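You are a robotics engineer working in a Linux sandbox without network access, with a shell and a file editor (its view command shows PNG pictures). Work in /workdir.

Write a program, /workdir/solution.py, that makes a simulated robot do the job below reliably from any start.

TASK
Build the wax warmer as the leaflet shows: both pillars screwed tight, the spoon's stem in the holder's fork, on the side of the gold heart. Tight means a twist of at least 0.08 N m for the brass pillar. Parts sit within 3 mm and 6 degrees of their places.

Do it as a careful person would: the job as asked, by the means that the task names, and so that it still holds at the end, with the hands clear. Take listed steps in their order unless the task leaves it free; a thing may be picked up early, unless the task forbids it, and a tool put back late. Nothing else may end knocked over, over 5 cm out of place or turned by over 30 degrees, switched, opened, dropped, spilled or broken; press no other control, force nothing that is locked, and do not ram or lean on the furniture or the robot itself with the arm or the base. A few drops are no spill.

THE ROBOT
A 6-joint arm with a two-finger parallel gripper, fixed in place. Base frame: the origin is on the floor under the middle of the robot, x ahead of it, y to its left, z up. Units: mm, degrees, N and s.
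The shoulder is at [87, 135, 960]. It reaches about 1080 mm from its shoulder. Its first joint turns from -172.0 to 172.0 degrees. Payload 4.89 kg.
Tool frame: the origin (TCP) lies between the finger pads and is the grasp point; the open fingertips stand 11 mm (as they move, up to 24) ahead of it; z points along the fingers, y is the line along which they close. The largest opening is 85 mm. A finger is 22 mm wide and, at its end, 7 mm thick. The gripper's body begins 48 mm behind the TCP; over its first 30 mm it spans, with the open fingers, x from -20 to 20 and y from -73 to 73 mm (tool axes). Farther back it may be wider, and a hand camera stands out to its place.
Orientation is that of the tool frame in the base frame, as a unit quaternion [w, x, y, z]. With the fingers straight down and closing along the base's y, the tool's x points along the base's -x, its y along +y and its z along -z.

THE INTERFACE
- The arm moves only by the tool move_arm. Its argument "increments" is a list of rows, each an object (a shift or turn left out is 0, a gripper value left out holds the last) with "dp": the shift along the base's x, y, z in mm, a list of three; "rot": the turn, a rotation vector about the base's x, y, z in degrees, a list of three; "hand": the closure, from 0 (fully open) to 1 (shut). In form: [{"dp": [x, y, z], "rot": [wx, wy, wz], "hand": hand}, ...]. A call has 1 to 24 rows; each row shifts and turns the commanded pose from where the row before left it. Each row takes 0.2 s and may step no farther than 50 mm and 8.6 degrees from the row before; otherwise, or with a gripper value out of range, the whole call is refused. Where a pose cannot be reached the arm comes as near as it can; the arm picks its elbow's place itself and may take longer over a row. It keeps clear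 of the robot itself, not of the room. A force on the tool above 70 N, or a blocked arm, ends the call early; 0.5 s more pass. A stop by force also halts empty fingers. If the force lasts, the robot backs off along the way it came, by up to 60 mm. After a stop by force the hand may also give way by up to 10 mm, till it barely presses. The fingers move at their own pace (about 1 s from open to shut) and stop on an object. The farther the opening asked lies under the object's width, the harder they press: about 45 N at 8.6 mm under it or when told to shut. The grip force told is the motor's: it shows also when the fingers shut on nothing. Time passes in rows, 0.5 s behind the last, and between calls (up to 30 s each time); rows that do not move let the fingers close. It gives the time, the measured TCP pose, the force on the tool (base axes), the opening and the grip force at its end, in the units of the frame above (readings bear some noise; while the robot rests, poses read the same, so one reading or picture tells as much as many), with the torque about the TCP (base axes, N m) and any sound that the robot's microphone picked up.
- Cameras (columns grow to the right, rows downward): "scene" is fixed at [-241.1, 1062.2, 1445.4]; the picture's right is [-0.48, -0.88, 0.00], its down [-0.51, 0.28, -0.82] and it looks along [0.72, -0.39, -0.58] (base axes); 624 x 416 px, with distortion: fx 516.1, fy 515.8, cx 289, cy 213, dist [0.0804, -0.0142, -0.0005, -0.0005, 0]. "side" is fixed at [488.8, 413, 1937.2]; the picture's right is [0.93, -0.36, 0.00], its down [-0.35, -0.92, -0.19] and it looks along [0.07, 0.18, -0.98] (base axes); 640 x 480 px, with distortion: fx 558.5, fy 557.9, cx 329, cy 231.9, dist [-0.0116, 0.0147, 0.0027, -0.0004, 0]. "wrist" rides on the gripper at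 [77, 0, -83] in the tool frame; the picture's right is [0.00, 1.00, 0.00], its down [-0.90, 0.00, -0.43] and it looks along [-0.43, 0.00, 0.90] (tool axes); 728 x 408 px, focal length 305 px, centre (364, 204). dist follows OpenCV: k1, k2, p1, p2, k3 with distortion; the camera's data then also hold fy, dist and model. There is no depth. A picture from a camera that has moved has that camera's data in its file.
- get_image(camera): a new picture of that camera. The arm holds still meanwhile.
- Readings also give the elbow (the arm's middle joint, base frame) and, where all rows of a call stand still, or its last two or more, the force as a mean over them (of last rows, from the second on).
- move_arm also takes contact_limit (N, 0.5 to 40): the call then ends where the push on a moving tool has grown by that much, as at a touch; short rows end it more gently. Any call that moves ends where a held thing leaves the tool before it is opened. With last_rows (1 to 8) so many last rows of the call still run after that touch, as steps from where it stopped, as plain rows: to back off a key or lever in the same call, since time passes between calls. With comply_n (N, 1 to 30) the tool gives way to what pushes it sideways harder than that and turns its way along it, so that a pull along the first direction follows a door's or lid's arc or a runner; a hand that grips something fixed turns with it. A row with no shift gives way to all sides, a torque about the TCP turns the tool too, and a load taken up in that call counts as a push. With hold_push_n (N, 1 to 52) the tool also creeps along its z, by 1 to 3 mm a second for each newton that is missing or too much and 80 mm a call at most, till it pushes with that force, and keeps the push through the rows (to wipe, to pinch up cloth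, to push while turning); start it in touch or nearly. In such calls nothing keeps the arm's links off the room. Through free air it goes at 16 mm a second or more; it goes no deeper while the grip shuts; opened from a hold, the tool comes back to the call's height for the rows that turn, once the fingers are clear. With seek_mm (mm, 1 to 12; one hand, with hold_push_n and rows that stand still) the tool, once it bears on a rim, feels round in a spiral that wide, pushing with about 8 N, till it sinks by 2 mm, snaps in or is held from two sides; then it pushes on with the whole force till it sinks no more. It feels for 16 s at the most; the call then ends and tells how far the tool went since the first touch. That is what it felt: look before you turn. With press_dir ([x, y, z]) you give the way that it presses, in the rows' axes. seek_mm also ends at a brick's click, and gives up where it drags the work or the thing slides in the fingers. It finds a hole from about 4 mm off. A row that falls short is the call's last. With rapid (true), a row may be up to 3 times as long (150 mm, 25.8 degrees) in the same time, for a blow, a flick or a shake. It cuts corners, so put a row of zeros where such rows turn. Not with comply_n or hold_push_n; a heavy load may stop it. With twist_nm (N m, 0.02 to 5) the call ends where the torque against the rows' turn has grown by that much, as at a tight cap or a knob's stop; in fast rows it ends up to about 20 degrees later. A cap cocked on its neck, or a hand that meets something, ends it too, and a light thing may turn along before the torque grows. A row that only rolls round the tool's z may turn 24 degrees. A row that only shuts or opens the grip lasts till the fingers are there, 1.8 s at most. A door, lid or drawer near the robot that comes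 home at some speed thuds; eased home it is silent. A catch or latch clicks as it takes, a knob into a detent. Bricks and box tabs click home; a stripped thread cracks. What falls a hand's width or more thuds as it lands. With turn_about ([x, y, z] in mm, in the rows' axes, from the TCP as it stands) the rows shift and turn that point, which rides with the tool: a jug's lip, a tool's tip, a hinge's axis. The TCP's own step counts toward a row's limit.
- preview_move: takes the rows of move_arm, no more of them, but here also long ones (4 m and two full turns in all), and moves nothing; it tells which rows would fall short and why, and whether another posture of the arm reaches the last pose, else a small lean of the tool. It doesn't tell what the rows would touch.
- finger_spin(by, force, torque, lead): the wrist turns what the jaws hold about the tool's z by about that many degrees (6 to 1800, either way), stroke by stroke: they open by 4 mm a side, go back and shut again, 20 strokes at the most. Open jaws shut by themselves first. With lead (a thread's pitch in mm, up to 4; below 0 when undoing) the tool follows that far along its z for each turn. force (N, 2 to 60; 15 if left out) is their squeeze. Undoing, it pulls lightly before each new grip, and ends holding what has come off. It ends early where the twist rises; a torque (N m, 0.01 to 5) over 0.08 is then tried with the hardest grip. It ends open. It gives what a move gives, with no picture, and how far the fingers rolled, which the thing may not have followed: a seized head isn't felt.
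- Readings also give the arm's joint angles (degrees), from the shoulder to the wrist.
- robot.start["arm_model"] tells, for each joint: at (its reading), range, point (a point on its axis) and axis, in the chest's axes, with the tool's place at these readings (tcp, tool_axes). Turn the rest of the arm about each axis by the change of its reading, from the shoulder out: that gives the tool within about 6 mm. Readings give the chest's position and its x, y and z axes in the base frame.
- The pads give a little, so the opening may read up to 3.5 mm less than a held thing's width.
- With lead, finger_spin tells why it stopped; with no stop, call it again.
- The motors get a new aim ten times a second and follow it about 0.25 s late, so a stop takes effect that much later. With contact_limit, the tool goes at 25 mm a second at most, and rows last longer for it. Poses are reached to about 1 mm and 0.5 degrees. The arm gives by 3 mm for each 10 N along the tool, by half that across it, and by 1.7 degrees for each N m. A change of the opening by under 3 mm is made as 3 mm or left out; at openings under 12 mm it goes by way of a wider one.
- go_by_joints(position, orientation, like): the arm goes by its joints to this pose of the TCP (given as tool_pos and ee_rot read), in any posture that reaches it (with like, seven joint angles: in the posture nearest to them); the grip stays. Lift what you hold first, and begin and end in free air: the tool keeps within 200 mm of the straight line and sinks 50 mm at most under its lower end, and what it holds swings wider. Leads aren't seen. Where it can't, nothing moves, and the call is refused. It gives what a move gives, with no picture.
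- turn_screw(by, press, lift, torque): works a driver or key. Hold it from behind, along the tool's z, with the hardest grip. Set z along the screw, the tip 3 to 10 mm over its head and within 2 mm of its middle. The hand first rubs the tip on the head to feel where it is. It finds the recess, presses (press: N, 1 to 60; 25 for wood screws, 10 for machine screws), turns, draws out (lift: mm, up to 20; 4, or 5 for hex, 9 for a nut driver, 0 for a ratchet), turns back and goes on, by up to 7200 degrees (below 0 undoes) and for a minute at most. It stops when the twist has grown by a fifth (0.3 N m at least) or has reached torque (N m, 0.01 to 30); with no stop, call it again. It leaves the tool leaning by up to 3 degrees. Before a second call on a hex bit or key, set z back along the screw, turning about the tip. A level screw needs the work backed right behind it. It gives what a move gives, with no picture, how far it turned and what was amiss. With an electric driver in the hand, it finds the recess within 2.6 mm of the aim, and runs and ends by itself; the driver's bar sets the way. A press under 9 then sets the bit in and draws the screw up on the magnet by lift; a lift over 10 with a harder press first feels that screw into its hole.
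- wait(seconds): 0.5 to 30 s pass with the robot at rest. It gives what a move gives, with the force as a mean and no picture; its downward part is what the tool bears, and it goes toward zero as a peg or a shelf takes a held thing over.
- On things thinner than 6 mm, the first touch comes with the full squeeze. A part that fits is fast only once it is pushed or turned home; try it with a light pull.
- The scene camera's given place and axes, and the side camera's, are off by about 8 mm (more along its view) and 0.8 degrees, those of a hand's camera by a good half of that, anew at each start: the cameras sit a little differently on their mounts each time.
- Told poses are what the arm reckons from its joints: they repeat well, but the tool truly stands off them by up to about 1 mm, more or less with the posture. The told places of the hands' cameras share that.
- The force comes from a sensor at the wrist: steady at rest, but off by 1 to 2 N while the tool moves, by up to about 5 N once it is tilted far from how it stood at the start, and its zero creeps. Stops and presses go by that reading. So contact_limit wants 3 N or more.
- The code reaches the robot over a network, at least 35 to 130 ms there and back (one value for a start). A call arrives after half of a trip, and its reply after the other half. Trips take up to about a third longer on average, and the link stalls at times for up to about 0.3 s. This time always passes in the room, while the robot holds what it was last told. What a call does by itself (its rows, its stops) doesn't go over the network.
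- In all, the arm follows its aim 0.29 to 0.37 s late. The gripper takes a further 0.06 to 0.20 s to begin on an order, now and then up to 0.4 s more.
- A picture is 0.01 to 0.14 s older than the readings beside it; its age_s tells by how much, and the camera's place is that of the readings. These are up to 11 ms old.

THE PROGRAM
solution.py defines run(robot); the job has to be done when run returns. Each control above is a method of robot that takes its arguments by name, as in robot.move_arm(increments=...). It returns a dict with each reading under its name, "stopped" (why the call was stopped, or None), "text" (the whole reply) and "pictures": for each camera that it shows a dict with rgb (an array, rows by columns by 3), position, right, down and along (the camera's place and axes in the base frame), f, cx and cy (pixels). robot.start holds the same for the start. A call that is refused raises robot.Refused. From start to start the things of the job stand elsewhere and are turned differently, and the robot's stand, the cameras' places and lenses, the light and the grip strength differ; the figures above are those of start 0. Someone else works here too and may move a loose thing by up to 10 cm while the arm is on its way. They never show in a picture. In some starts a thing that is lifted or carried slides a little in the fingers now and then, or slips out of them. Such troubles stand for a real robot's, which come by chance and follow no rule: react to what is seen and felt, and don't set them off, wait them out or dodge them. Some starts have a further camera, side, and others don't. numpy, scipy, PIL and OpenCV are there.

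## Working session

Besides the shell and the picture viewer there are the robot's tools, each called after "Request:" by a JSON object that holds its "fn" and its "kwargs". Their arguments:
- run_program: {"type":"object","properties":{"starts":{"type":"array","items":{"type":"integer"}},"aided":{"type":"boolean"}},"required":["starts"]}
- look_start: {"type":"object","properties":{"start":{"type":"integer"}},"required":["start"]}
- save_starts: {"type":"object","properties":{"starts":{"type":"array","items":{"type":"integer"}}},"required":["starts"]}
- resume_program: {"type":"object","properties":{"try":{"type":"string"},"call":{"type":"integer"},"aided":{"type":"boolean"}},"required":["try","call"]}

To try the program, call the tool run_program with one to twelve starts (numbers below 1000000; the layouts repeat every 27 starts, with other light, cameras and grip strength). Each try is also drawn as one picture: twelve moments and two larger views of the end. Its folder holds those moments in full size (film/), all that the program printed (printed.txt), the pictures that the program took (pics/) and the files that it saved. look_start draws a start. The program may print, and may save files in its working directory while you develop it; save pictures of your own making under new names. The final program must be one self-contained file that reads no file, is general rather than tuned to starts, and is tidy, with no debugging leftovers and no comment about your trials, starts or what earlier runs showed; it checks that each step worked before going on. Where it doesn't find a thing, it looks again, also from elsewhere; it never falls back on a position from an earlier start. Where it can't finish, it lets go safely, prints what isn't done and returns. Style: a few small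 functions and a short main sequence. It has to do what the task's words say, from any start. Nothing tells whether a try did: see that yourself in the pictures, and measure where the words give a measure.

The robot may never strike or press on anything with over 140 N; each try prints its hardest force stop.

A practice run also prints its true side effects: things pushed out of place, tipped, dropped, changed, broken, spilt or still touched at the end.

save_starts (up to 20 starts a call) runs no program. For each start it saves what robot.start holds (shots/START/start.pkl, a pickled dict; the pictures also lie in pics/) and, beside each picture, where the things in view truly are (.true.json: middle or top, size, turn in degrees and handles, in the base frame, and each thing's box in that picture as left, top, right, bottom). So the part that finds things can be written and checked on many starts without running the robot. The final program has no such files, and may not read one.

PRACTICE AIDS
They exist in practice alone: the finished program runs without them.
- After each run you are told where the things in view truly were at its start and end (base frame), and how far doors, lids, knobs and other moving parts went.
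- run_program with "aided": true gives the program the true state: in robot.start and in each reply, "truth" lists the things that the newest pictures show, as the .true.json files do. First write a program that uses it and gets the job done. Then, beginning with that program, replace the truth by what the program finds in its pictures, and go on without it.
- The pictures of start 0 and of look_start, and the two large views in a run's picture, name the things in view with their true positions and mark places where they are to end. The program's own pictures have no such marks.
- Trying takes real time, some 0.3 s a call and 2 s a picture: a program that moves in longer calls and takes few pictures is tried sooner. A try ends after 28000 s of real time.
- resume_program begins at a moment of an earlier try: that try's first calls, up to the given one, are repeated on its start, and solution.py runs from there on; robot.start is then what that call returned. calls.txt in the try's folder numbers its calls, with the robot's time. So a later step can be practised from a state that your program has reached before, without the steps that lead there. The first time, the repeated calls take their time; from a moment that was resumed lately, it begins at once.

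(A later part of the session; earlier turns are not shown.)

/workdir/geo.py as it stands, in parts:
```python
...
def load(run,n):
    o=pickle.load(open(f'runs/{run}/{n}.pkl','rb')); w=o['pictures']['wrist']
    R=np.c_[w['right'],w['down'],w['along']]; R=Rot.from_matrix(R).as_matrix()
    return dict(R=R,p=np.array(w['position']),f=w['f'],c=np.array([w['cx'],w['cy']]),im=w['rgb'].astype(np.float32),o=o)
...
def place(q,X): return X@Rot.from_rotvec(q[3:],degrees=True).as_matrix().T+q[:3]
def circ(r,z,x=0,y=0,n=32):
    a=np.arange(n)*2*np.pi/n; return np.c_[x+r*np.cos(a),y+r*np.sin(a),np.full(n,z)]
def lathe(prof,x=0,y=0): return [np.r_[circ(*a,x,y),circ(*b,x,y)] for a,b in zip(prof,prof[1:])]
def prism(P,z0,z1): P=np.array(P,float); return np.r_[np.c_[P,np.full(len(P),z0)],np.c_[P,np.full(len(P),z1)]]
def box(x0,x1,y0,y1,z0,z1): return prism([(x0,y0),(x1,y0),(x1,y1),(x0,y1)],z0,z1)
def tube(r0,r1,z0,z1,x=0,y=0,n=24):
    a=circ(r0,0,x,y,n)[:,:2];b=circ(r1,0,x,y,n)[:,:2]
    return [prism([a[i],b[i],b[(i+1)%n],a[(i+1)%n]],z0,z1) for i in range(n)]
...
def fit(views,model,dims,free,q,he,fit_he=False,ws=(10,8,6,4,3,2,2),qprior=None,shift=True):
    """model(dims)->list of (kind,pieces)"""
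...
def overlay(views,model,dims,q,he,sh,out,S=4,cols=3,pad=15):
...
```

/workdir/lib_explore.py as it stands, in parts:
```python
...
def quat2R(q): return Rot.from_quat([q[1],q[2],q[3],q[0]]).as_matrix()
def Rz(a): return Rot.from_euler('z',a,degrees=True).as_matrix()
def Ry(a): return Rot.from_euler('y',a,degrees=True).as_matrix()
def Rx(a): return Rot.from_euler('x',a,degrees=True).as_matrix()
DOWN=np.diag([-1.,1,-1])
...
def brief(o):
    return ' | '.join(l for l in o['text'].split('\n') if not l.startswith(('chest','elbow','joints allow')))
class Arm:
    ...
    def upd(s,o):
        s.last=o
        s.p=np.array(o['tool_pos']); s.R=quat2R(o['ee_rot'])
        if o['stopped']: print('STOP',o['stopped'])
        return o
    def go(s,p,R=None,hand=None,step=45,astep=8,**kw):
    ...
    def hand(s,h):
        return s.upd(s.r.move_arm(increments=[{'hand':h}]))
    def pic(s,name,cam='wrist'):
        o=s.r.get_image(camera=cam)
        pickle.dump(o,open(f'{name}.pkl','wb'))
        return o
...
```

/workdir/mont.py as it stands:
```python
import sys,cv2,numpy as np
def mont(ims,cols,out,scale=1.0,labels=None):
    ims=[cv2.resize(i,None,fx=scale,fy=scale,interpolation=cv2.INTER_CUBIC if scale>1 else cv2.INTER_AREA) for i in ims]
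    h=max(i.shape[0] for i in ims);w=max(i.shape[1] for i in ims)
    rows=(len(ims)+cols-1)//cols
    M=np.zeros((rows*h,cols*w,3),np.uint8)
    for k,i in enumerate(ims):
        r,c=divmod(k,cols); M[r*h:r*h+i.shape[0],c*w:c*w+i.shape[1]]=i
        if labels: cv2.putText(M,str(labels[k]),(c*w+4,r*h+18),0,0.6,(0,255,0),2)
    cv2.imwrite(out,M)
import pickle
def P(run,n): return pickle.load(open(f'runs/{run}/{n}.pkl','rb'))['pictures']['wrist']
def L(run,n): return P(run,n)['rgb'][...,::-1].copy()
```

View /workdir/v/a.png

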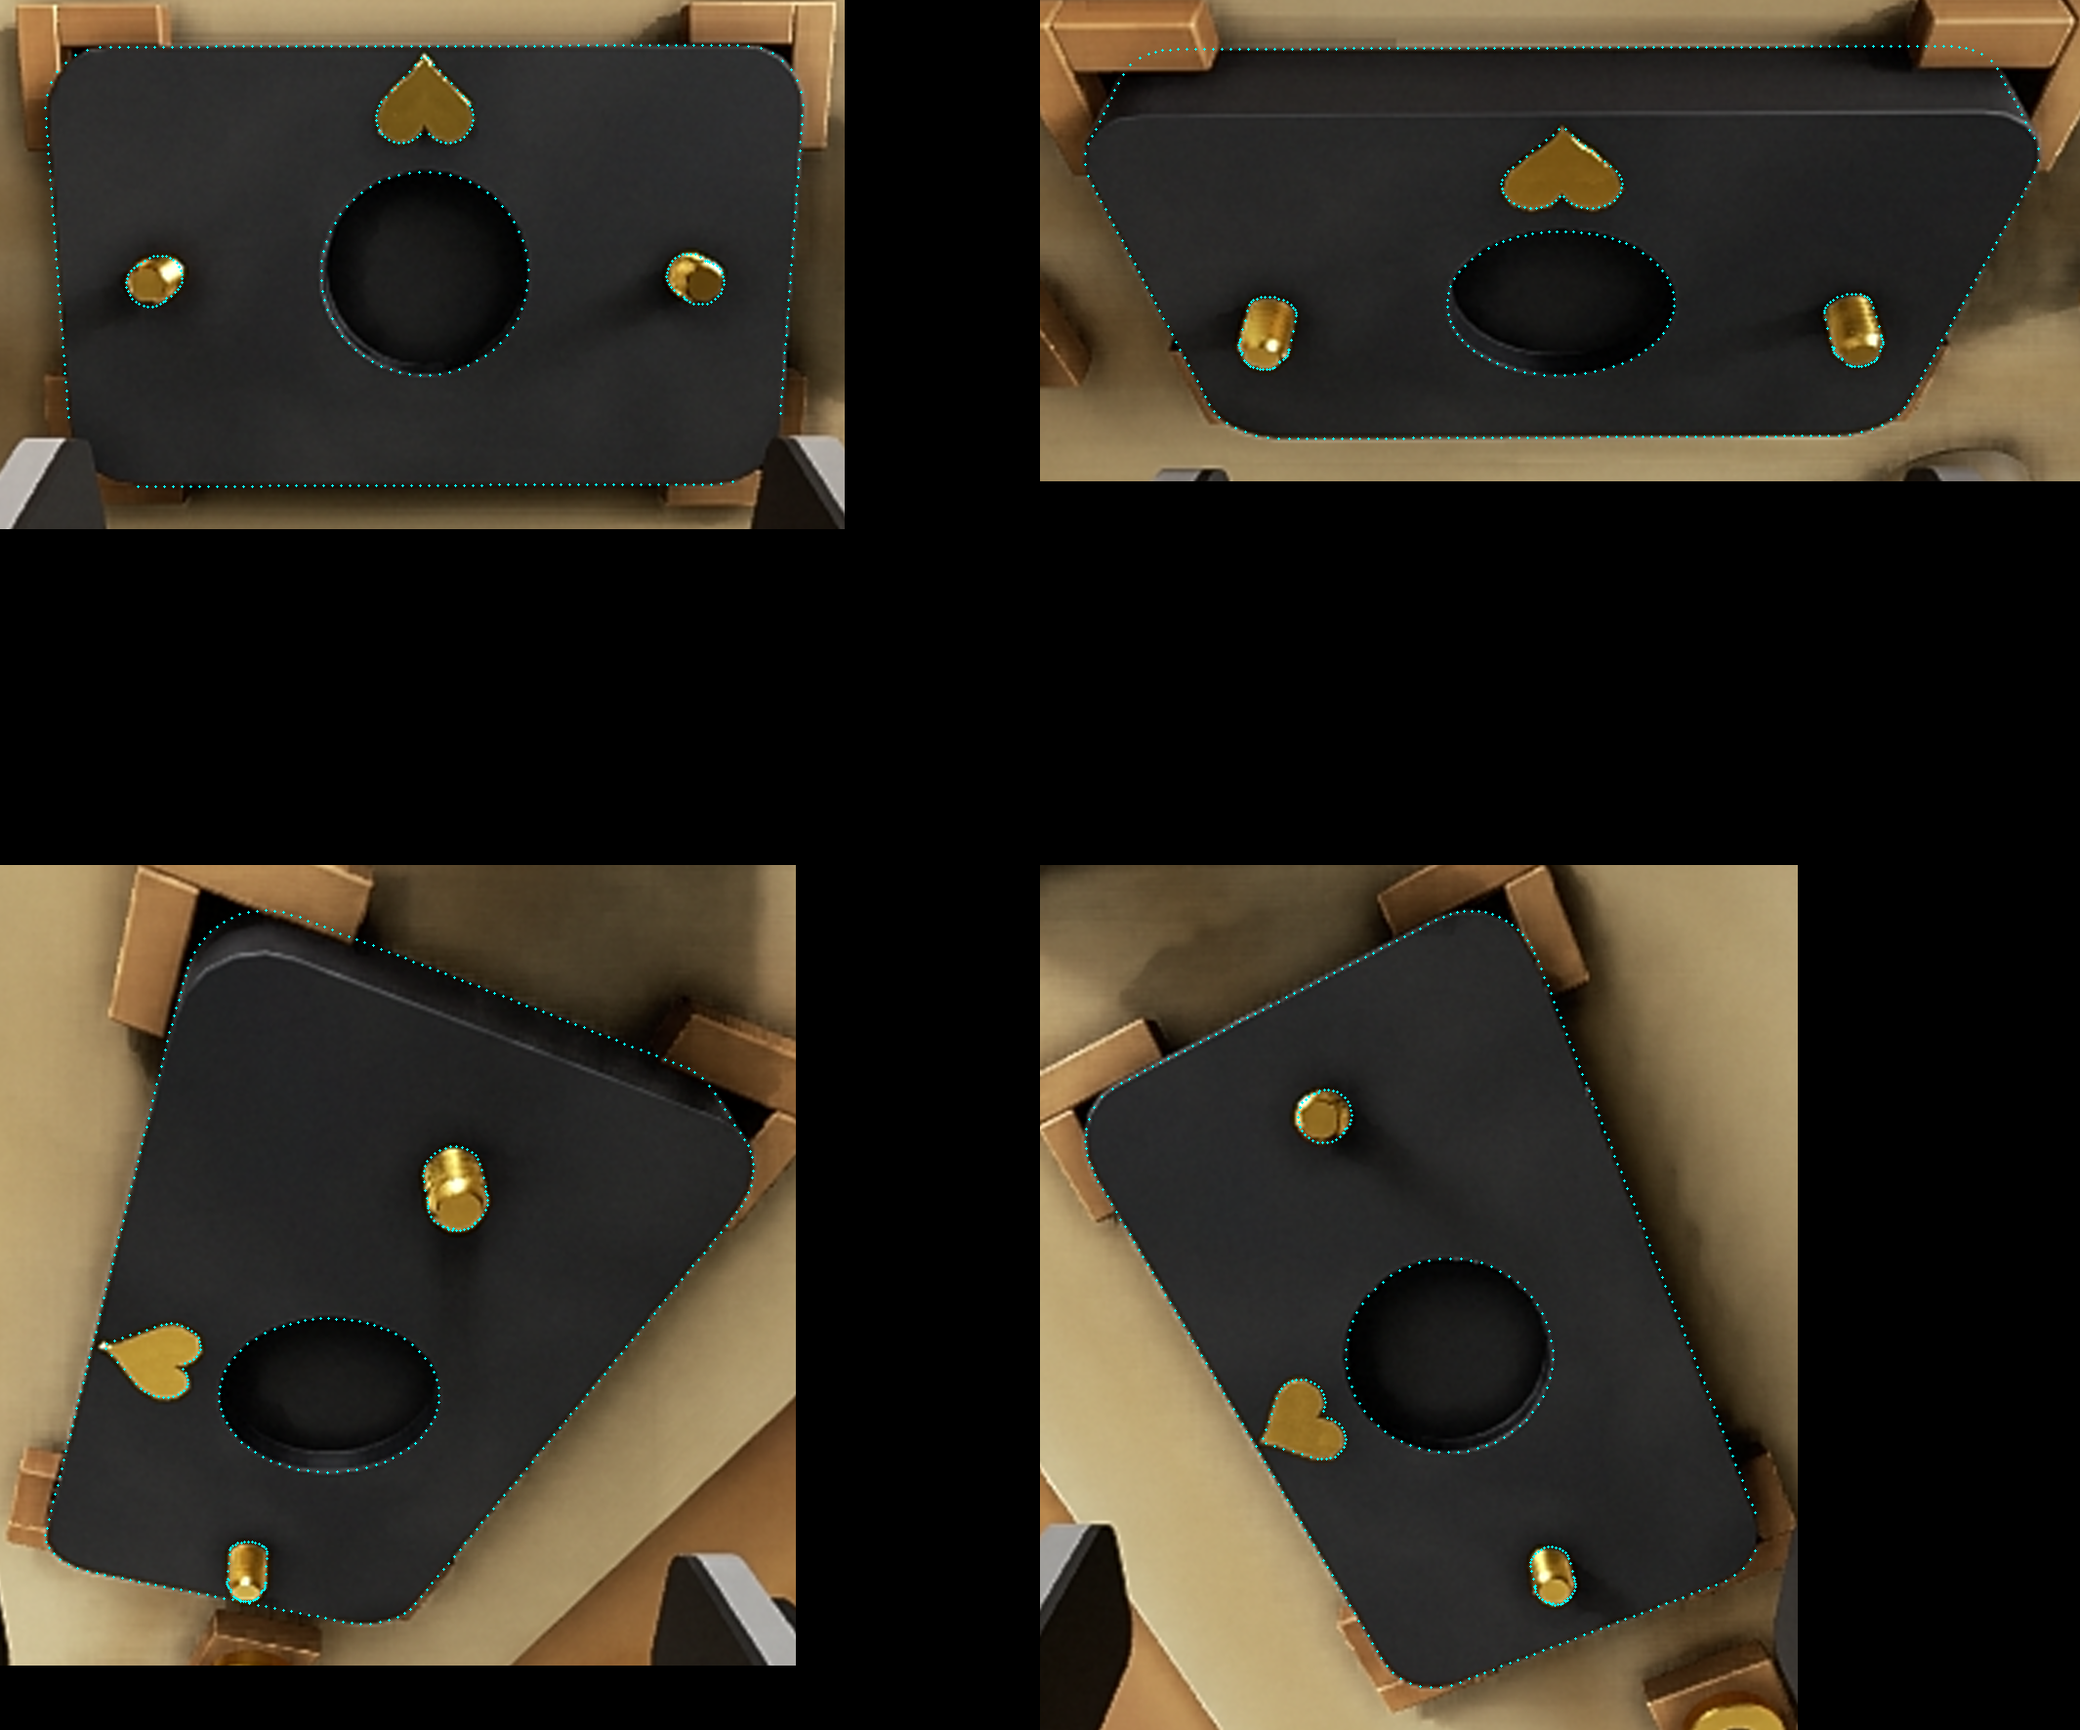

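```bash
cd /workdir; cat > g2.py <<'E'
from geo import *
import sys
r='004_start2'
he=np.array([-2.91,-0.25,1.66,-0.11,0.3,-0.4])
def holder(d):
    t=d['t']
    p=tube(d['ri'],d['ro'],0,t)
    for s in(-1,1):
        p+=tube(d['hi'],d['ho'],0,t,s*d['sx'],0,12)+[box(s*22,s*41,-d['w'],d['w'],0,d['ta'])]
        p.append(np.array([(s*x,y,z) for y in(-d['fe'],-d['fs']) for x,z in[(d['w2'],0),(d['w2'],d['fh']),(d['g2'],d['fh']),(d['g'],d['fm']),(d['g'],0)]]))
    p.append(box(-d['w2'],d['w2'],-d['fe'],-22,0,d['ta']))
    p.append(prism([(s*x,y) for s in(-1,1) for x,y in[(d['l0'],22),(d['l1'],d['y1']),(d['l2'],d['y2']),(0,d['y3'])]],0,d['tl']))
    return [('brass',p)]
dims=dict(t=5,ri=17.5,ro=23.5,hi=4,ho=11.5,sx=50,w=7,ta=4,fe=45,fs=39,w2=7,fh=12,g=2.5,g2=5,fm=8,l0=6,l1=9,y1=30,l2=7.5,y2=37,y3=45,tl=4)
V=[load(r,f'holder{k}') for k in range(7)]
q,_,dims,sh=fit(V,holder,dims,[],[691,514,768,0,0,-45],he,ws=(8,5,3))
q,_,dims,sh=fit(V,holder,dims,list(dims),q,he,ws=(3,3,2,2))
overlay([V[i] for i in(1,2)],holder,dims,q,he,sh[[1,2]],'v/a.png',S=3,cols=2,pad=5)
def pillar(d):
    return [('brass',lathe([(d['r0'],0),(d['r0'],d['z0']),(d['r1'],d['z1']),(d['r1'],d['z2']),(d['r2'],d['z3']),(d['r2'],d['z4'])])+lathe([(d['r3'],d['z4']),(d['r3'],d['z5']),(d['r4'],d['z6'])]))]
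dims=dict(r0=9.3,z0=3,r1=8,z1=6,z2=49,r2=11.3,z3=52,z4=55,r3=3.5,z5=63,r4=2.5,z6=65)
V=[load(r,f'pil{k}') for k in range(7)]
ax=Rz(33)@Ry(87)
q0=np.r_[np.array([474,690,769])-ax[:,2]*32.5,Rot.from_matrix(ax).as_rotvec(degrees=True)]
q,_,dims,sh=fit(V,pillar,dims,[],q0,he,ws=(10,8,5,3))
q,_,dims,sh=fit(V,pillar,dims,list(dims),q,he,ws=(3,3,2,2))
print(place(q,np.array([[0,0,32.5]])),Rot.from_rotvec(q[3:],degrees=True).as_matrix()[:,2])
overlay(V[:4],pillar,dims,q,he,sh,'v/b.png',S=3,cols=4,pad=5)
def spoon(d):
    sw=Rx(90)
    h=[p@sw.T+[0,0,d['hz']] for p in lathe([(d['h0'],d['y0']),(d['h1'],d['y1']),(d['h1'],d['y2']),(d['h2'],d['y3'])])+lathe([(d['sr'],18),(d['sr'],d['y0'])])]
    return [('red',h+lathe([(d['ro'],0),(d['ro'],-d['t'])])),('any',[circ(d['ri'],0)])]
dims=dict(hz=1,h0=4,y0=52,h1=6,y1=55,y2=103,h2=4.5,y3=109,sr=2,ro=21,t=2,ri=14.5)
V=[load(r,f'spoon{k}') for k in range(7)]
c=np.array([759,436,777])+Rz(-45)@[0,44,0]
q,_,dims,sh=fit(V,spoon,dims,[],np.r_[c,0,0,-45],he,ws=(10,8,5,3))
q,_,dims,sh=fit(V,spoon,dims,list(dims),q,he,ws=(3,3,2,2))
overlay([V[i] for i in(2,5)],spoon,dims,q,he,sh[[2,5]],'v/c.png',S=3,cols=2,pad=5)
ims=[cv2.imread(f'v/{c}.png') for c in 'abc']; w=max(i.shape[1] for i in ims)
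cv2.imwrite('v/a.png',np.vstack([np.pad(i,((0,0),(0,w-i.shape[1]),(0,0))) for i in ims]))
E
time python3 g2.py
```

```text
q [692.59 515.44 770.3    1.24  -0.61 -44.23] he [-2.91 -0.25  1.67 -0.18  0.31 -0.42] med 0.88
{}
shifts [[0.24, -0.16, 0.15], [-0.22, -0.61, -1.1], [-1.33, 0.72, 0.24], [-0.17, 0.59, 0.86], [-0.07, 0.05, -0.36], [0.41, -0.55, -0.97], [0.51, 0.08, 0.46]]
q [692.8  515.7  768.57   0.51  -0.42 -44.32] he [-2.91 -0.25  1.66 -0.12  0.32 -0.4 ] med 0.51
{'t': 4.82, 'ri': 17.99, 'ro': 24.07, 'hi': 4.72, 'ho': 11.56, 'sx': 50.37, 'w': 6.87, 'ta': 5.0, 'fe': 46.83, 'fs': 41.01, 'w2': 6.28, 'fh': 11.44, 'g': -1.22, 'g2': 5.44, 'fm': -2.0, 'l0': 4.94, 'l1': 8.81, 'y1': 32.24, 'l2': 5.59, 'y2': 40.69, 'y3': 46.39, 'tl': 4.44}
shifts [[0.21, -0.18, -0.11], [0.11, -0.11, -0.33], [-0.41, 0.09, 0.48], [-0.03, -0.17, 0.72], [0.19, 0.48, -0.42], [-0.06, 0.1, -0.53], [-0.09, -0.06, 0.49]]
q [446.82 671.12 769.68 -13.09  88.5   40.1 ] he [-2.91 -0.26  1.66 -0.12  0.3  -0.4 ] med 0.46
{}
shifts [[0.0, 0.09, 0.21], [-1.32, -1.14, 0.86], [0.46, 0.09, -1.19], [-0.12, 0.3, -0.2], [-0.19, -0.13, 0.47], [0.44, -0.13, -0.23], [0.06, 0.26, -0.11]]
q [446.79 671.3  768.84 -12.45  88.44  40.61] he [-2.91 -0.25  1.66 -0.11  0.3  -0.4 ] med 0.23
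{'r0': 9.27, 'z0': 2.23, 'r1': 7.44, 'z1': 5.49, 'z2': 48.96, 'r2': 11.34, 'z3': 52.48, 'z4': 55.1, 'r3': 3.73, 'z5': 63.31, 'r4': 2.62, 'z6': 65.0}
shifts [[0.1, -0.0, -0.02], [-0.38, -0.25, 0.23], [0.12, -0.2, -0.34], [-0.05, 0.08, -0.07], [0.03, 0.02, 0.14], [0.16, 0.16, 0.13], [-0.06, 0.16, -0.11]]
[[473.84 689.22 770.61]] [0.83 0.55 0.05]
q [788.9  466.93 779.43   0.76  -0.27 -44.48] he [-2.91 -0.25  1.66 -0.11  0.31 -0.39] med 0.73
{}
shifts [[-0.09, 0.01, 0.85], [-0.64, -0.99, -0.46], [-1.37, 0.56, -0.15], [0.12, 0.96, 1.17], [-0.05, -0.51, 1.13], [0.83, -0.78, -0.47], [1.31, 0.64, -0.99]]
q [789.97 468.   778.04  -0.15  -0.11 -44.46] he [-2.91 -0.2   1.66 -0.16  0.3  -0.39] med 0.23
{'hz': 0.12, 'h0': 3.65, 'y0': 55.32, 'h1': 5.92, 'y1': 58.2, 'y2': 105.26, 'h2': 4.32, 'y3': 111.22, 'sr': 1.83, 'ro': 21.05, 't': 1.68, 'ri': 15.67}
shifts [[0.03, 0.24, -0.05], [-0.21, -0.49, 0.38], [-0.23, -0.12, -0.17], [0.09, -0.18, 0.14], [0.35, 0.06, 0.37], [0.02, 0.19, -0.17], [-0.02, 0.17, -0.51]]
real	0m8.755s
user	0m16.227s
sys	0m0.130s
```

View /workdir/v/a.png

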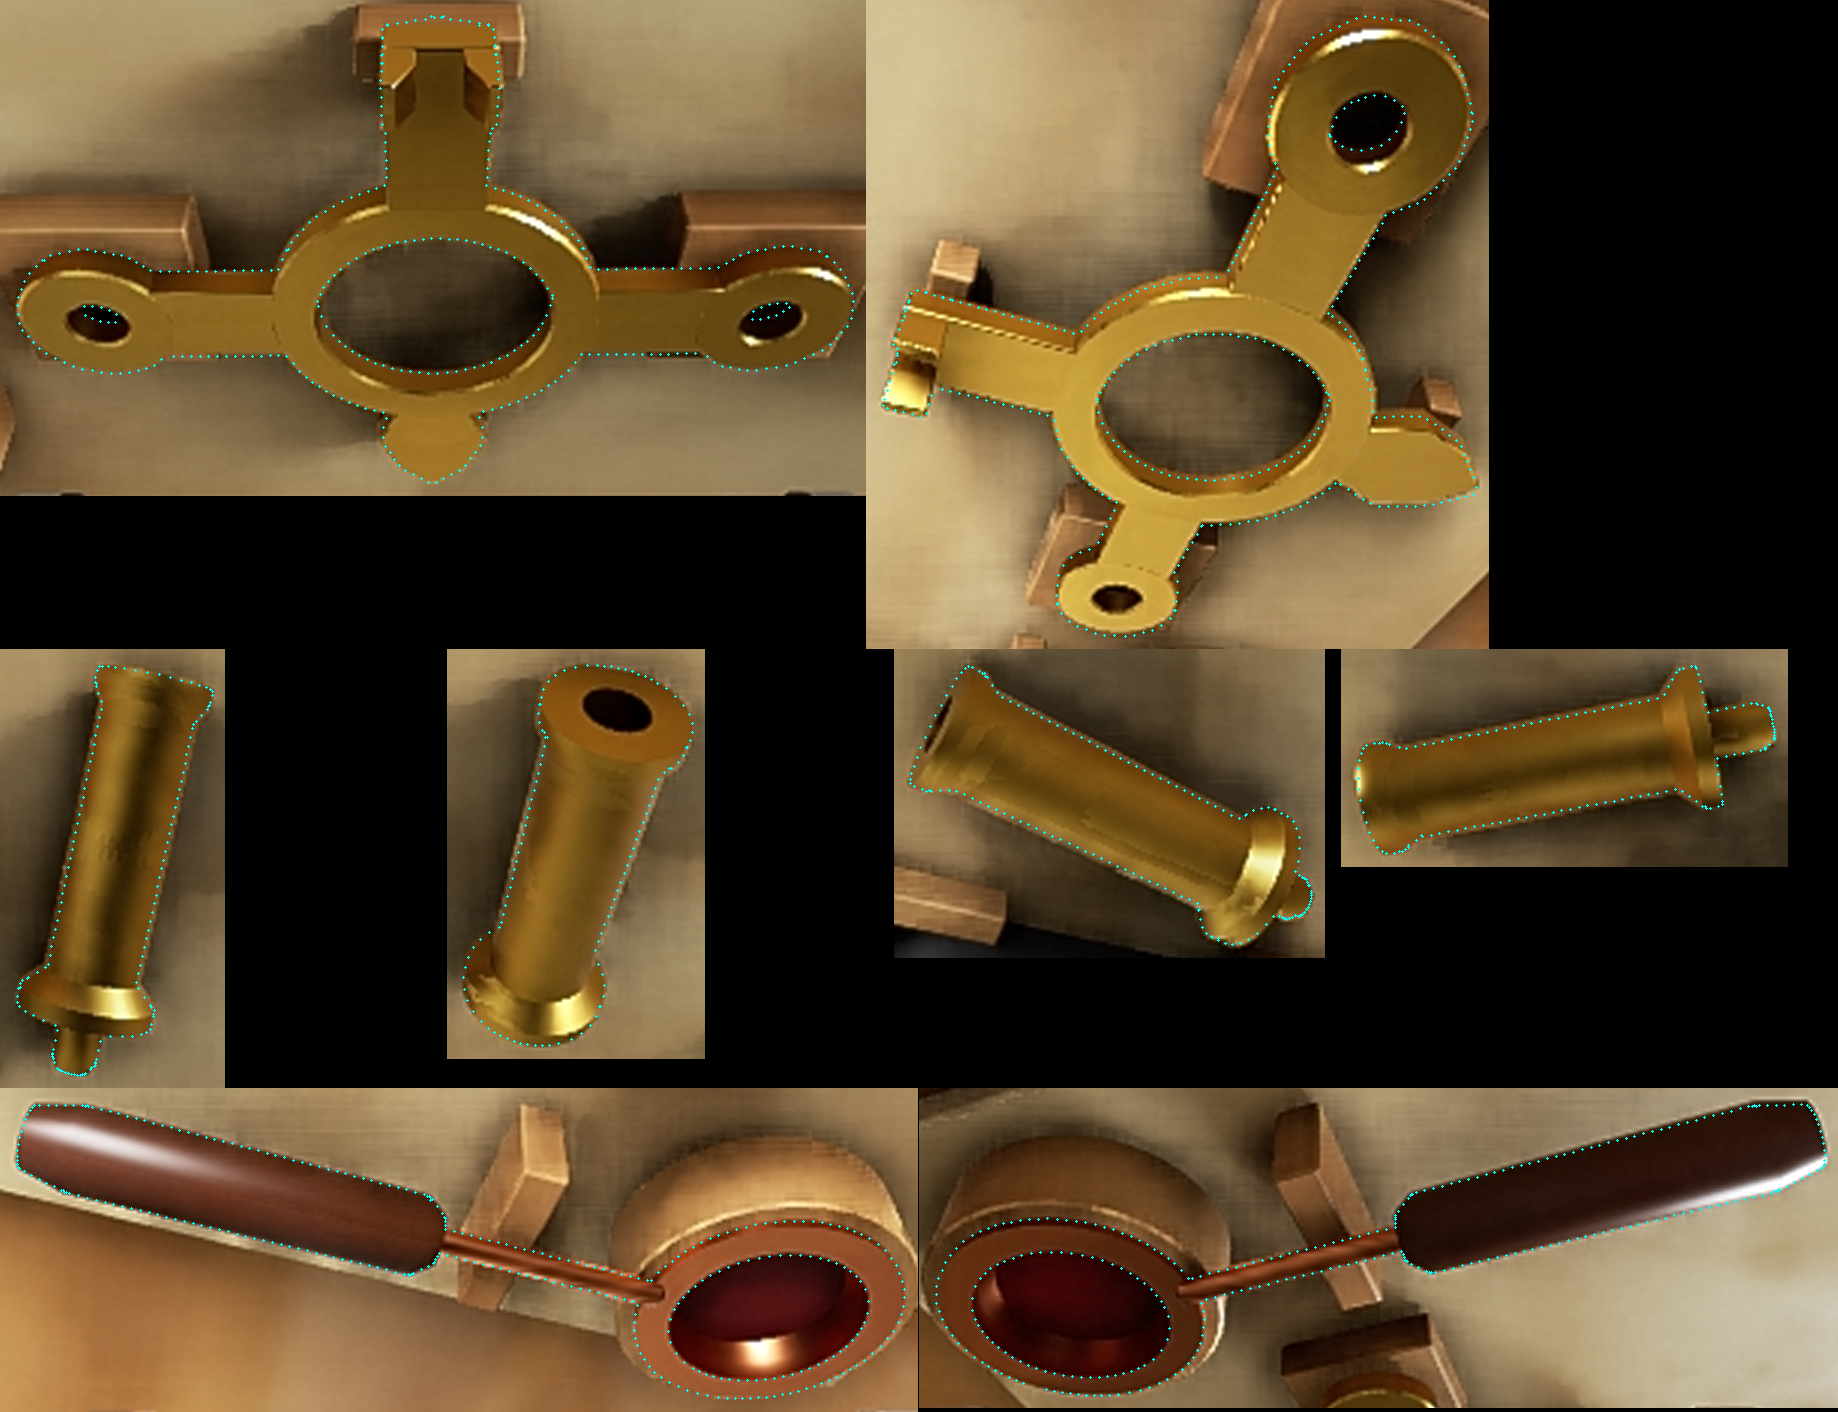

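```bash
cd /workdir; cat > g3.py <<'E'
from geo import *
r='004_start2'
he=np.array([-2.91,-0.25,1.66,-0.11,0.3,-0.4])
def pillar(d):
    return [('brass',lathe([(9.3,0),(9.3,2.2),(7.5,5.5),(7.5,49),(11.4,52.5),(11.4,55)])+lathe([(3.75,55),(3.75,63.3),(2.6,65)]))]
V=[load(r,f'pil{k}') for k in (0,1,4)]
for yaw in(-23,-10,0):
    ax=Rz(yaw)@Ry(87)
    q0=np.r_[np.array([356,725,770])-ax[:,2]*32.5,Rot.from_matrix(ax).as_rotvec(degrees=True)]
    q,_,dims,sh=fit(V,pillar,{},[],q0,he,ws=(14,10,8,5,3,2),shift=False)
    print(place(q,np.array([[0,0,32.5]])),Rot.from_rotvec(q[3:],degrees=True).as_matrix()[:,2].round(3).tolist())
V=[load(r,f'tea{k}') for k in (0,1,4)]
q,_,dims,sh=fit(V,lambda d:[('white',[circ(d['r'],0)])],dict(r=19),[],[554,757,775,0,0,0],he,ws=(6,4,3,2),shift=False)
for t in V[0]['o'].get('truth',[]): print(t)
for t in load('003_start2','leaf')['o']['truth']: print(t)
E
python3 g3.py | grep -v shifts | cut -c1-200
```

```text
q [325.28 735.61 768.98  16.81  85.69 -17.69] he [-2.91 -0.26  1.63 -0.19  0.28 -0.25] med 0.31
{}
[[355.33 723.37 770.76]] [0.925, -0.377, 0.055]
q [325.02 734.35 768.96  16.31  85.76 -17.47] he [-2.91 -0.23  1.66 -0.13  0.29 -0.66] med 0.28
{}
[[355.17 722.36 770.74]] [0.928, -0.369, 0.055]
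q [329.77 730.92 775.87   9.26  98.23 -19.03] he [-2.91 -0.25  1.66 -0.11  0.3  -0.4 ] med 0.33
{}
[[360.34 720.87 771.34]] [0.941, -0.309, -0.14]
q [554.48 756.46 774.29  -4.07   2.44  -4.09] he [-2.91 -0.25  1.66 -0.11  0.3  -0.4 ] med 0.3
{}
{'name': 'tea light', 'centre': [554.0, 757.0, 767.0], 'size': [38.0, 38.0, 16.0], 'yaw': 128.0, 'tilt': 0, 'foot_top_z': [759.0, 775.0]}
{'name': 'brass spoon holder', 'centre': [691.0, 514.0, 773.0], 'size': [123.0, 89.0, 12.0], 'yaw': -45.0, 'tilt': 0, 'foot_top_z': [767.0, 779.0]}
{'name': 'copper melting spoon', 'centre': [759.0, 436.0, 773.0], 'size': [42.0, 130.0, 20.0], 'yaw': -45.0, 'tilt': 0, 'foot_top_z': [763.0, 783.0]}
{'name': 'brass pillar', 'centre': [356.0, 725.0, 769.0], 'size': [23.0, 23.0, 65.0], 'yaw': 157.0, 'tilt': 87, 'foot_top_z': [756.0, 783.0]}
{'name': 'brass pillar', 'centre': [474.0, 690.0, 769.0], 'size': [23.0, 23.0, 65.0], 'yaw': -147.0, 'tilt': 87, 'foot_top_z': [756.0, 783.0]}
{'name': 'wax warmer leaflet', 'centre': [430.0, 1038.0, 883.0], 'size': [420.0, 193.0, 265.0], 'yaw': -45.0, 'tilt': 0, 'foot_top_z': [750.0, 1015.0]}
{'name': 'iron warmer base', 'centre': [562.0, 619.0, 772.0], 'size': [140.0, 85.0, 26.0], 'yaw': -45.0, 'tilt': 0, 'foot_top_z': [759.0, 785.0]}
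{'name': 'wax warmer board', 'centre': [562.0, 619.0, 762.0], 'size': [600.0, 190.0, 25.0], 'yaw': -45.0, 'tilt': 0, 'foot_top_z': [750.0, 775.0]}
{'name': 'memo block', 'centre': [680.0, 890.0, 785.0], 'size': [70.0, 125.0, 62.0], 'yaw': -45.0, 'tilt': 0, 'foot_top_z': [754.0, 816.0]}
```

```bash
cd /workdir; cat lib_explore.py > solution.py; cat >> solution.py <<'E'
def unit(v): v=np.array(v,float); return v/np.linalg.norm(v)
def frame(a,h,t=30):
    h=unit(h-(h@a)*a); c,s=np.cos(np.radians(t)),np.sin(np.radians(t))
    z=-s*a+c*h; x=c*a+s*h
    return np.c_[x,np.cross(z,x),z]
def tr(o,name): return [(t['centre'],t['yaw'],t['tilt']) for t in o.get('truth',[]) if t['name']==name]
def run(robot):
    a=Arm(robot)
    Z=np.array([0,0,1.])
    B=np.array([561.9,618.3,776.0]); RB=Rz(-44.7)
    c=np.array([355.3,723.2,770.6]); ax=unit([0.926,-0.375,0.055])
    G=np.array([2.2,0,18.4]); gz=29
    R=frame(ax,-Z); g=c+ax*(gz-32.5)
    a.go(g-R@G+Z*120,R,hand=0.55)
    a.go(g-R@G+Z*25,R); a.pic('pre')
    o=a.go(g-R@G+Z*0,R,contact_limit=6); print(brief(o))
    o=a.hand(1); print(brief(o)); a.pic('grip')
    a.go(a.p+Z*100); o=a.pic('lift'); print(tr(o,'brass pillar'))
    S=B+RB@[-50,0,0]
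    R=frame(Z,RB[:,1])
    at=lambda h: S+Z*(h+gz)-R@G
    a.go(at(100),R); a.go(at(16),R); robot.wait(seconds=0.5); o=a.go(at(16),R); print(brief(o)); o=a.pic('over'); print(tr(o,'brass pillar'),S)
    o=a.go(at(0),R,step=2,contact_limit=5); print(brief(o)); print('foot h',a.p[2]-at(0)[2]); o=a.pic('down'); print(tr(o,'brass pillar'))
    robot.get_image(camera='scene')
    o=a.hand(0.55); print(brief(o)); o=a.pic('open'); print(tr(o,'brass pillar'))
    a.go(a.p-R[:,2]*50); o=a.pic('back'); print(tr(o,'brass pillar'))
    R=Rz(45)@DOWN
    a.go(S+Z*130,R); o=a.pic('above'); print(tr(o,'brass pillar'))
E
```

```text
(no output)
```

Request:
{"fn": "run_program", "kwargs": {"starts": [2], "aided": true}}

```text
start 2: the program ran to its end; ended at 30 s after 23 calls; force stops 0; side effects: none; picture: runs/005_start2/film.png
truly, at the start (base frame, mm): tea light middle [554.0, 757.0, 767.0], turned 128.0 degrees; brass spoon holder middle [691.0, 514.0, 773.0], turned -45.0 degrees; copper melting spoon middle [759.0, 436.0, 773.0], turned -45.0 degrees; brass pillar middle [356.0, 725.0, 769.0], turned 157.0 degrees; brass pillar middle [474.0, 690.0, 769.0], turned -147.0 degrees; iron warmer base middle [562.0, 619.0, 772.0], turned -45.0 degrees
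truly, at the end (base frame, mm): tea light middle [554.0, 757.0, 767.0], turned 128.0 degrees; brass spoon holder middle [691.0, 514.0, 773.0], turned -45.0 degrees; copper melting spoon middle [759.0, 436.0, 773.0], turned -45.0 degrees; brass pillar middle [518.0, 713.0, 769.0], turned -48.0 degrees; brass pillar middle [465.0, 701.0, 769.0], turned 132.0 degrees; iron warmer base middle [562.0, 619.0, 772.0], turned -45.0 degrees; wax warmer board middle [562.0, 619.0, 762.0], turned -45.0 degrees; ink dauber middle [806.0, 709.0, 809.0], turned -45.0 degrees; memo block middle [735.0, 835.0, 780.0], turned -45.0 degrees; memo block middle [680.0, 890.0, 785.0], turned -45.0 degrees; note tray middle [707.0, 863.0, 777.0], turned -45.0 degrees; glitter jar middle [829.0, 624.0, 806.0], turned -45.0 degrees; paint bottle middle [868.0, 771.0, 828.0], turned -45.0 degrees; tool carousel turntable middle [891.0, 686.0, 800.0], turned to -0.0 degrees (shut 0.0, open 360.0); tool carousel middle [891.0, 686.0, 757.0], turned -45.0 degrees; paint bottle middle [914.0, 601.0, 828.0], turned -45.0 degrees
truly, parts that move: tool carousel turntable turns from 0 (shut) to 360 (open) degrees: -0 at the start, -0 to -0 on the way, -0 at the end
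time: 7.9 | tool_pos: [357.2, 722.2, 788.3] | ee_rot: [-0.046, 0.955, -0.184, -0.229] | force: [0.5, -0.2, 0.6] | wrist_torque: [0.02, 0.01, 0.02] | opening: 38.1 | finger_force: 0.0 | joint angles: [49.9, 53.0, 0.0, 67.1, 111.3, 64.4, -110.4]
time: 9.5 | tool_pos: [357.2, 722.4, 787.5] | ee_rot: [-0.046, 0.955, -0.184, -0.229] | force: [0.4, 0.3, 0.8] | mean force: [0.41, 0.08, 0.76] | wrist_torque: [-0.04, -0.02, 0.06] | opening: 15.7 | finger_force: 37.9 | joint angles: [49.9, 53.0, 0.0, 67.1, 111.3, 64.4, -110.4]
[([356.0, 723.0, 869.0], -126.0, 87), ([472.0, 693.0, 769.0], 133.0, 86)]
off 8.6 5.0 ['out of reach, approached as far as the arm can']
off 53.2 4.7 ['out of reach, approached as far as the arm can']
off 35.3 4.4 ['out of reach, approached as far as the arm can']
time: 17.6 | tool_pos: [508.9, 645.7, 862.9] | ee_rot: [-0.198, 0.817, 0.302, 0.449] | force: [-1.0, -0.3, -1.1] | wrist_torque: [0.05, -0.05, -0.09] | opening: 15.7 | finger_force: 37.6 | joint angles: [45.8, 48.6, 0.0, 101.0, 208.4, 91.4, -175.6] | out of reach, approached as far as the arm can: row 1 (row 1: joint 6 at its end (1 is at the shoulder); short by 9.0 mm and 2.0 degrees)
[([523.0, 658.0, 859.0], -125.0, 4), ([472.0, 693.0, 769.0], 133.0, 86)] [526.36002631 653.46973514 776.        ]
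off 28.8 4.5 []
time: 21.8 | tool_pos: [508.9, 645.4, 840.3] | ee_rot: [-0.202, 0.816, 0.301, 0.451] | force: [-1.2, -0.6, -0.9] | wrist_torque: [0.06, -0.05, -0.09] | opening: 15.7 | finger_force: 38.0 | joint angles: [45.7, 51.5, 0.0, 100.6, 211.2, 91.2, -175.4]
foot h 28.005255888325678
[([523.0, 658.0, 837.0], -125.0, 4), ([472.0, 693.0, 769.0], 133.0, 86)]
time: 23.3 | tool_pos: [508.9, 645.4, 840.2] | ee_rot: [-0.202, 0.816, 0.301, 0.45] | force: [-1.1, -0.6, -0.2] | mean force: [-1.15, -0.57, -0.19] | wrist_torque: [0.09, -0.08, -0.08] | opening: 38.9 | finger_force: 0.0 | joint angles: [45.7, 51.5, 0.0, 100.5, 211.2, 91.2, -175.4]
[([518.0, 713.0, 769.0], -48.0, 86), ([465.0, 702.0, 769.0], 132.0, 86)]
[([518.0, 713.0, 769.0], -48.0, 86), ([465.0, 701.0, 769.0], 132.0, 86)]
[([518.0, 713.0, 769.0], -48.0, 86), ([465.0, 701.0, 769.0], 132.0, 86)]
```

```bash
cd /workdir; python3 -c "
from mont import *
r='005_start2'
for n in ['pre','grip','lift']:
    print(n,[(t['centre'],t['yaw']) for t in pickle.load(open(f'runs/{r}/{n}.pkl','rb'))['truth'] if t['name']=='brass pillar'])
import glob
f=sorted(glob.glob(f'runs/{r}/film/*')); print(f)
mont([L(r,n) for n in ['pre','grip','lift','over']]+[cv2.resize(cv2.imread(x)[60:300,150:560],None,fx=1.7,fy=1.7,interpolation=cv2.INTER_CUBIC) for x in (f[3],f[4])],2,'v/a.png',1)
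"
```

```text
pre [([356.0, 725.0, 769.0], 157.0), ([474.0, 690.0, 769.0], -147.0)]
grip [([356.0, 723.0, 769.0], -126.0), ([472.0, 693.0, 769.0], 133.0)]
lift [([356.0, 723.0, 869.0], -126.0), ([472.0, 693.0, 769.0], 133.0)]
['runs/005_start2/film/00_0s.png', 'runs/005_start2/film/01_6s.png', 'runs/005_start2/film/02_6s.png', 'runs/005_start2/film/03_15s.png', 'runs/005_start2/film/04_15s.png', 'runs/005_start2/film/05_21s.png', 'runs/005_start2/film/06_21s.png', 'runs/005_start2/film/07_22s.png', 'runs/005_start2/film/08_22s.png', 'runs/005_start2/film/09_30s.png', 'runs/005_start2/film/10_30s.png', 'runs/005_start2/film/11_30s.png']
```

View /workdir/v/a.png

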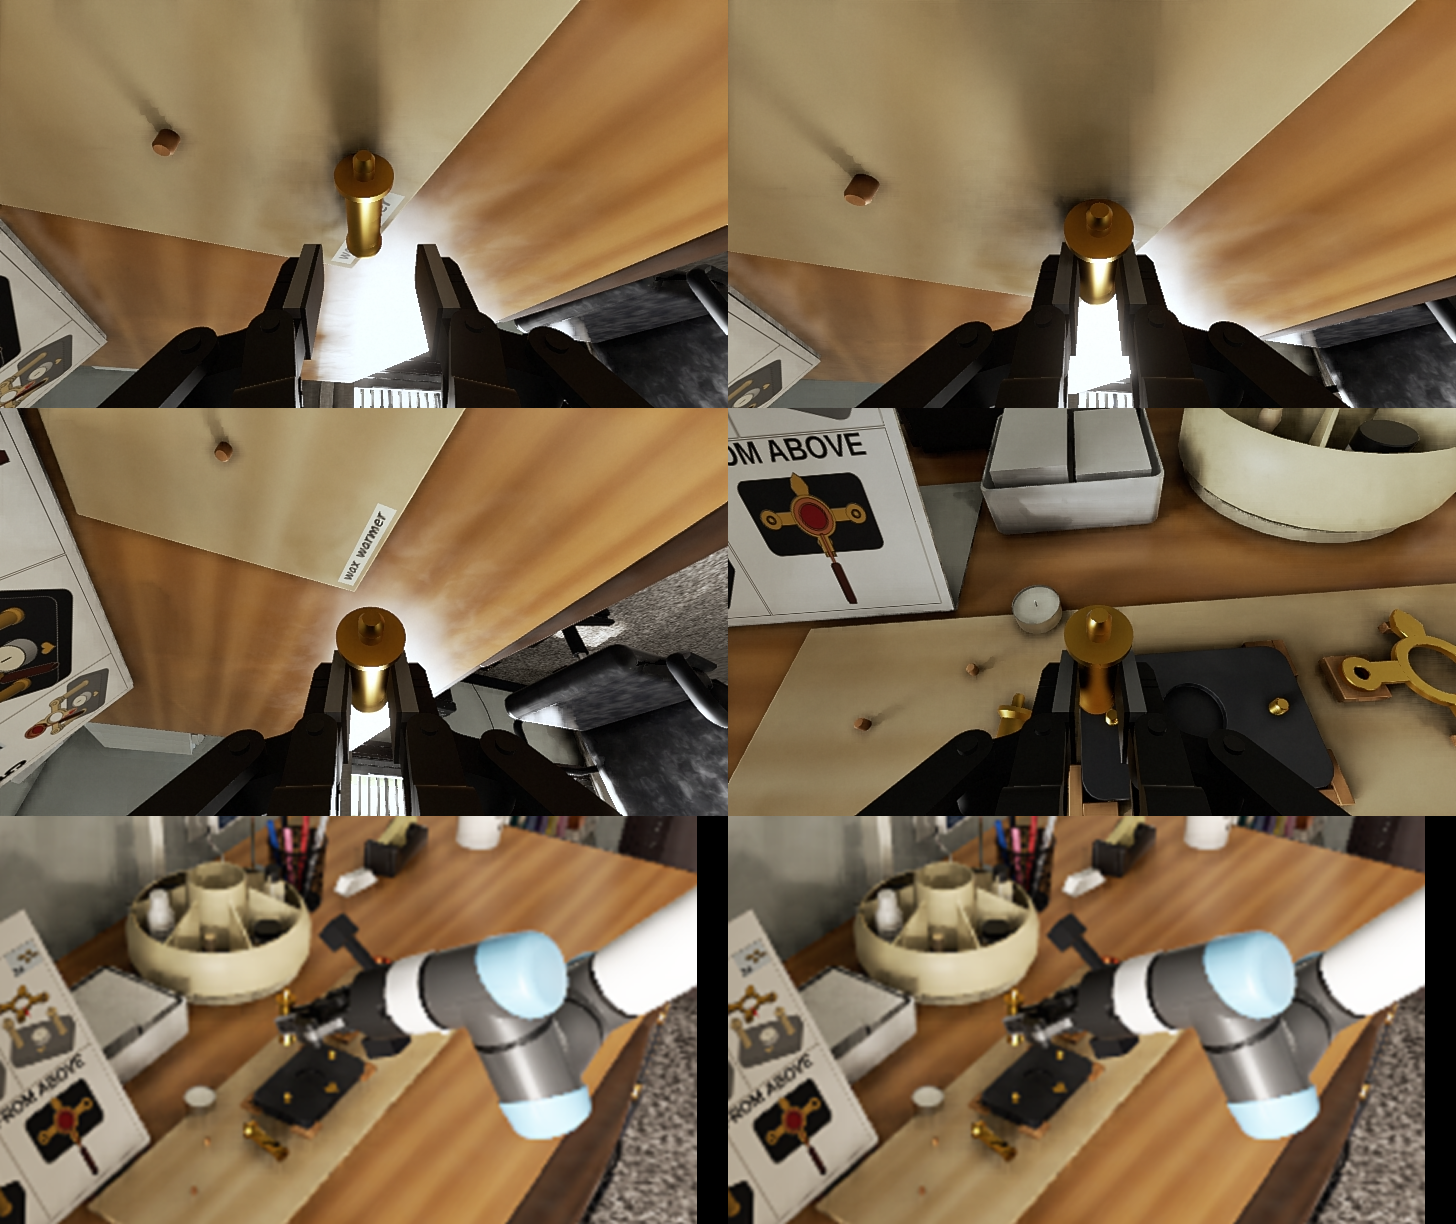

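```bash
cd /workdir; cat lib_explore.py > solution.py; cat >> solution.py <<'E'
def run(robot):
    a=Arm(robot)
    c=robot.start['pictures']['scene']; print({k:v for k,v in c.items() if k!='rgb'})
    p=c['position']+c['along']*470+c['down']*70
    az=np.degrees(np.arctan2(c['along'][1],c['along'][0]))
    ax=np.cross(c['along'],[0,0,1]); ax/=np.linalg.norm(ax)
    T=Rot.from_rotvec(-ax*np.arcsin(-c['along'][2])).as_matrix()
    a.go(p,Rz(30)@DOWN)
    for k,(y,h) in enumerate([(90,0.55),(180,0.55),(180,0),(180,0.82)]):
        R=T@Rz(az+y)@DOWN
        o=a.go(p,R,hand=h); o=a.upd(robot.wait(seconds=1)); print(brief(o))
        pickle.dump((o,robot.get_image(camera='scene')),open(f'h{k}.pkl','wb'))
E
```

```text
(no output)
```

Request:
{"fn": "run_program", "kwargs": {"starts": [2], "aided": true}}

```text
start 2: the program ran to its end; ended at 19 s after 13 calls; force stops 0; side effects: none; picture: runs/006_start2/film.png
truly, at the start (base frame, mm): tea light middle [554.0, 757.0, 767.0], turned 128.0 degrees; brass spoon holder middle [691.0, 514.0, 773.0], turned -45.0 degrees; copper melting spoon middle [759.0, 436.0, 773.0], turned -45.0 degrees; brass pillar middle [356.0, 725.0, 769.0], turned 157.0 degrees; brass pillar middle [474.0, 690.0, 769.0], turned -147.0 degrees; iron warmer base middle [562.0, 619.0, 772.0], turned -45.0 degrees
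truly, at the end (base frame, mm): tea light middle [554.0, 757.0, 767.0], turned 128.0 degrees; brass spoon holder middle [691.0, 514.0, 773.0], turned -45.0 degrees; copper melting spoon middle [759.0, 436.0, 773.0], turned -45.0 degrees; brass pillar middle [356.0, 725.0, 769.0], turned 157.0 degrees; brass pillar middle [474.0, 690.0, 769.0], turned -147.0 degrees
{'position': array([-292.6,  827.5, 1523.7]), 'right': array([-0.1498, -0.9887,  0.    ]), 'down': array([-0.6255,  0.0948, -0.7745]), 'along': array([ 0.7657, -0.116 , -0.6326]), 'f': 575.5, 'cx': 289.0, 'cy': 213.0, 'fy': 575.1, 'dist': array([ 0.0804, -0.0142, -0.0005, -0.0005,  0.    ]), 'model': 'radial', 'age_s': 0.059}
off 1.3 0.2 []
time: 7.6 | tool_pos: [23.3, 779.3, 1172.3] | ee_rot: [-0.217, -0.612, 0.717, 0.254] | force: [0.0, 0.3, 0.3] | mean force: [0.09, 0.21, 0.42] | wrist_torque: [-0.02, -0.03, 0.06] | opening: 38.3 | finger_force: 0.0 | joint angles: [71.3, 39.5, 0.0, 37.9, 69.6, 51.5, -12.4]
time: 12.5 | tool_pos: [23.4, 779.2, 1172.3] | ee_rot: [-0.024, 0.94, -0.069, -0.334] | force: [0.4, 0.3, 0.6] | mean force: [0.39, 0.29, 0.67] | wrist_torque: [-0.03, -0.03, 0.07] | opening: 38.3 | finger_force: 0.0 | joint angles: [71.3, 40.0, 0.0, 36.9, 68.6, 51.7, -103.1]
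time: 15.8 | tool_pos: [23.4, 780.2, 1172.4] | ee_rot: [-0.024, 0.94, -0.069, -0.334] | force: [0.4, 0.1, 0.7] | mean force: [0.36, 0.18, 0.7] | wrist_torque: [-0.01, -0.05, 0.05] | opening: 85.3 | finger_force: 0.0 | joint angles: [71.4, 40.2, 0.0, 36.5, 68.4, 51.7, -103.1]
time: 18.4 | tool_pos: [23.3, 779.1, 1171.8] | ee_rot: [-0.026, 0.94, -0.073, -0.334] | force: [0.5, 0.5, 0.4] | mean force: [0.39, 0.38, 0.55] | wrist_torque: [-0.03, 0.0, 0.09] | opening: 15.7 | finger_force: 0.1 | joint angles: [71.3, 39.5, 0.0, 37.8, 69.5, 51.6, -102.5]
```

```bash
cd /workdir; cat > g4.py <<'E'
from geo import *
from mont import mont
ims=[]
for k in range(4):
    o,pc=pickle.load(open(f'runs/006_start2/h{k}.pkl','rb')); c=pc['pictures']['scene']; R=quat2R(o['ee_rot']); p=np.array(o['tool_pos'])
    S=3; u=np.arange(-115,115,1/S); z=np.arange(-190,45,1/S); U,Z=np.meshgrid(u,z)
    X=np.stack([U,0*U,Z] if k==0 else [0*U,U,Z],-1)@R.T+p
    C=(X-c['position'])@np.c_[c['right'],c['down'],c['along']]; xy=C[...,:2]/C[...,2:]; r2=(xy**2).sum(-1,keepdims=True); xy=xy*(1+c['dist'][0]*r2+c['dist'][1]*r2*r2)
    im=cv2.remap(c['rgb'][...,::-1].copy(),(xy[...,0]*c['f']+c['cx']).astype('f4'),(xy[...,1]*c['fy']+c['cy']).astype('f4'),cv2.INTER_CUBIC)
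    im=(255*(im/255.)**0.6).astype(np.uint8); g=im.copy()
    for a in range(-100,101,20): cv2.line(g,((a+115)*S,0),((a+115)*S,999),(0,255,0),1); cv2.putText(im,str(a),((a+115)*S,12),0,.4,(0,0,255))
    for a in range(-180,41,20): cv2.line(g,(0,(a+190)*S),(999,(a+190)*S),(0,255,0),1); cv2.putText(im,str(a),(0,(a+190)*S),0,.4,(0,0,255))
    ims.append(cv2.addWeighted(im,.75,g,.25,0))
mont(ims,2,'v/a.png')
E
python3 g4.py
```

```text
(no output)
```

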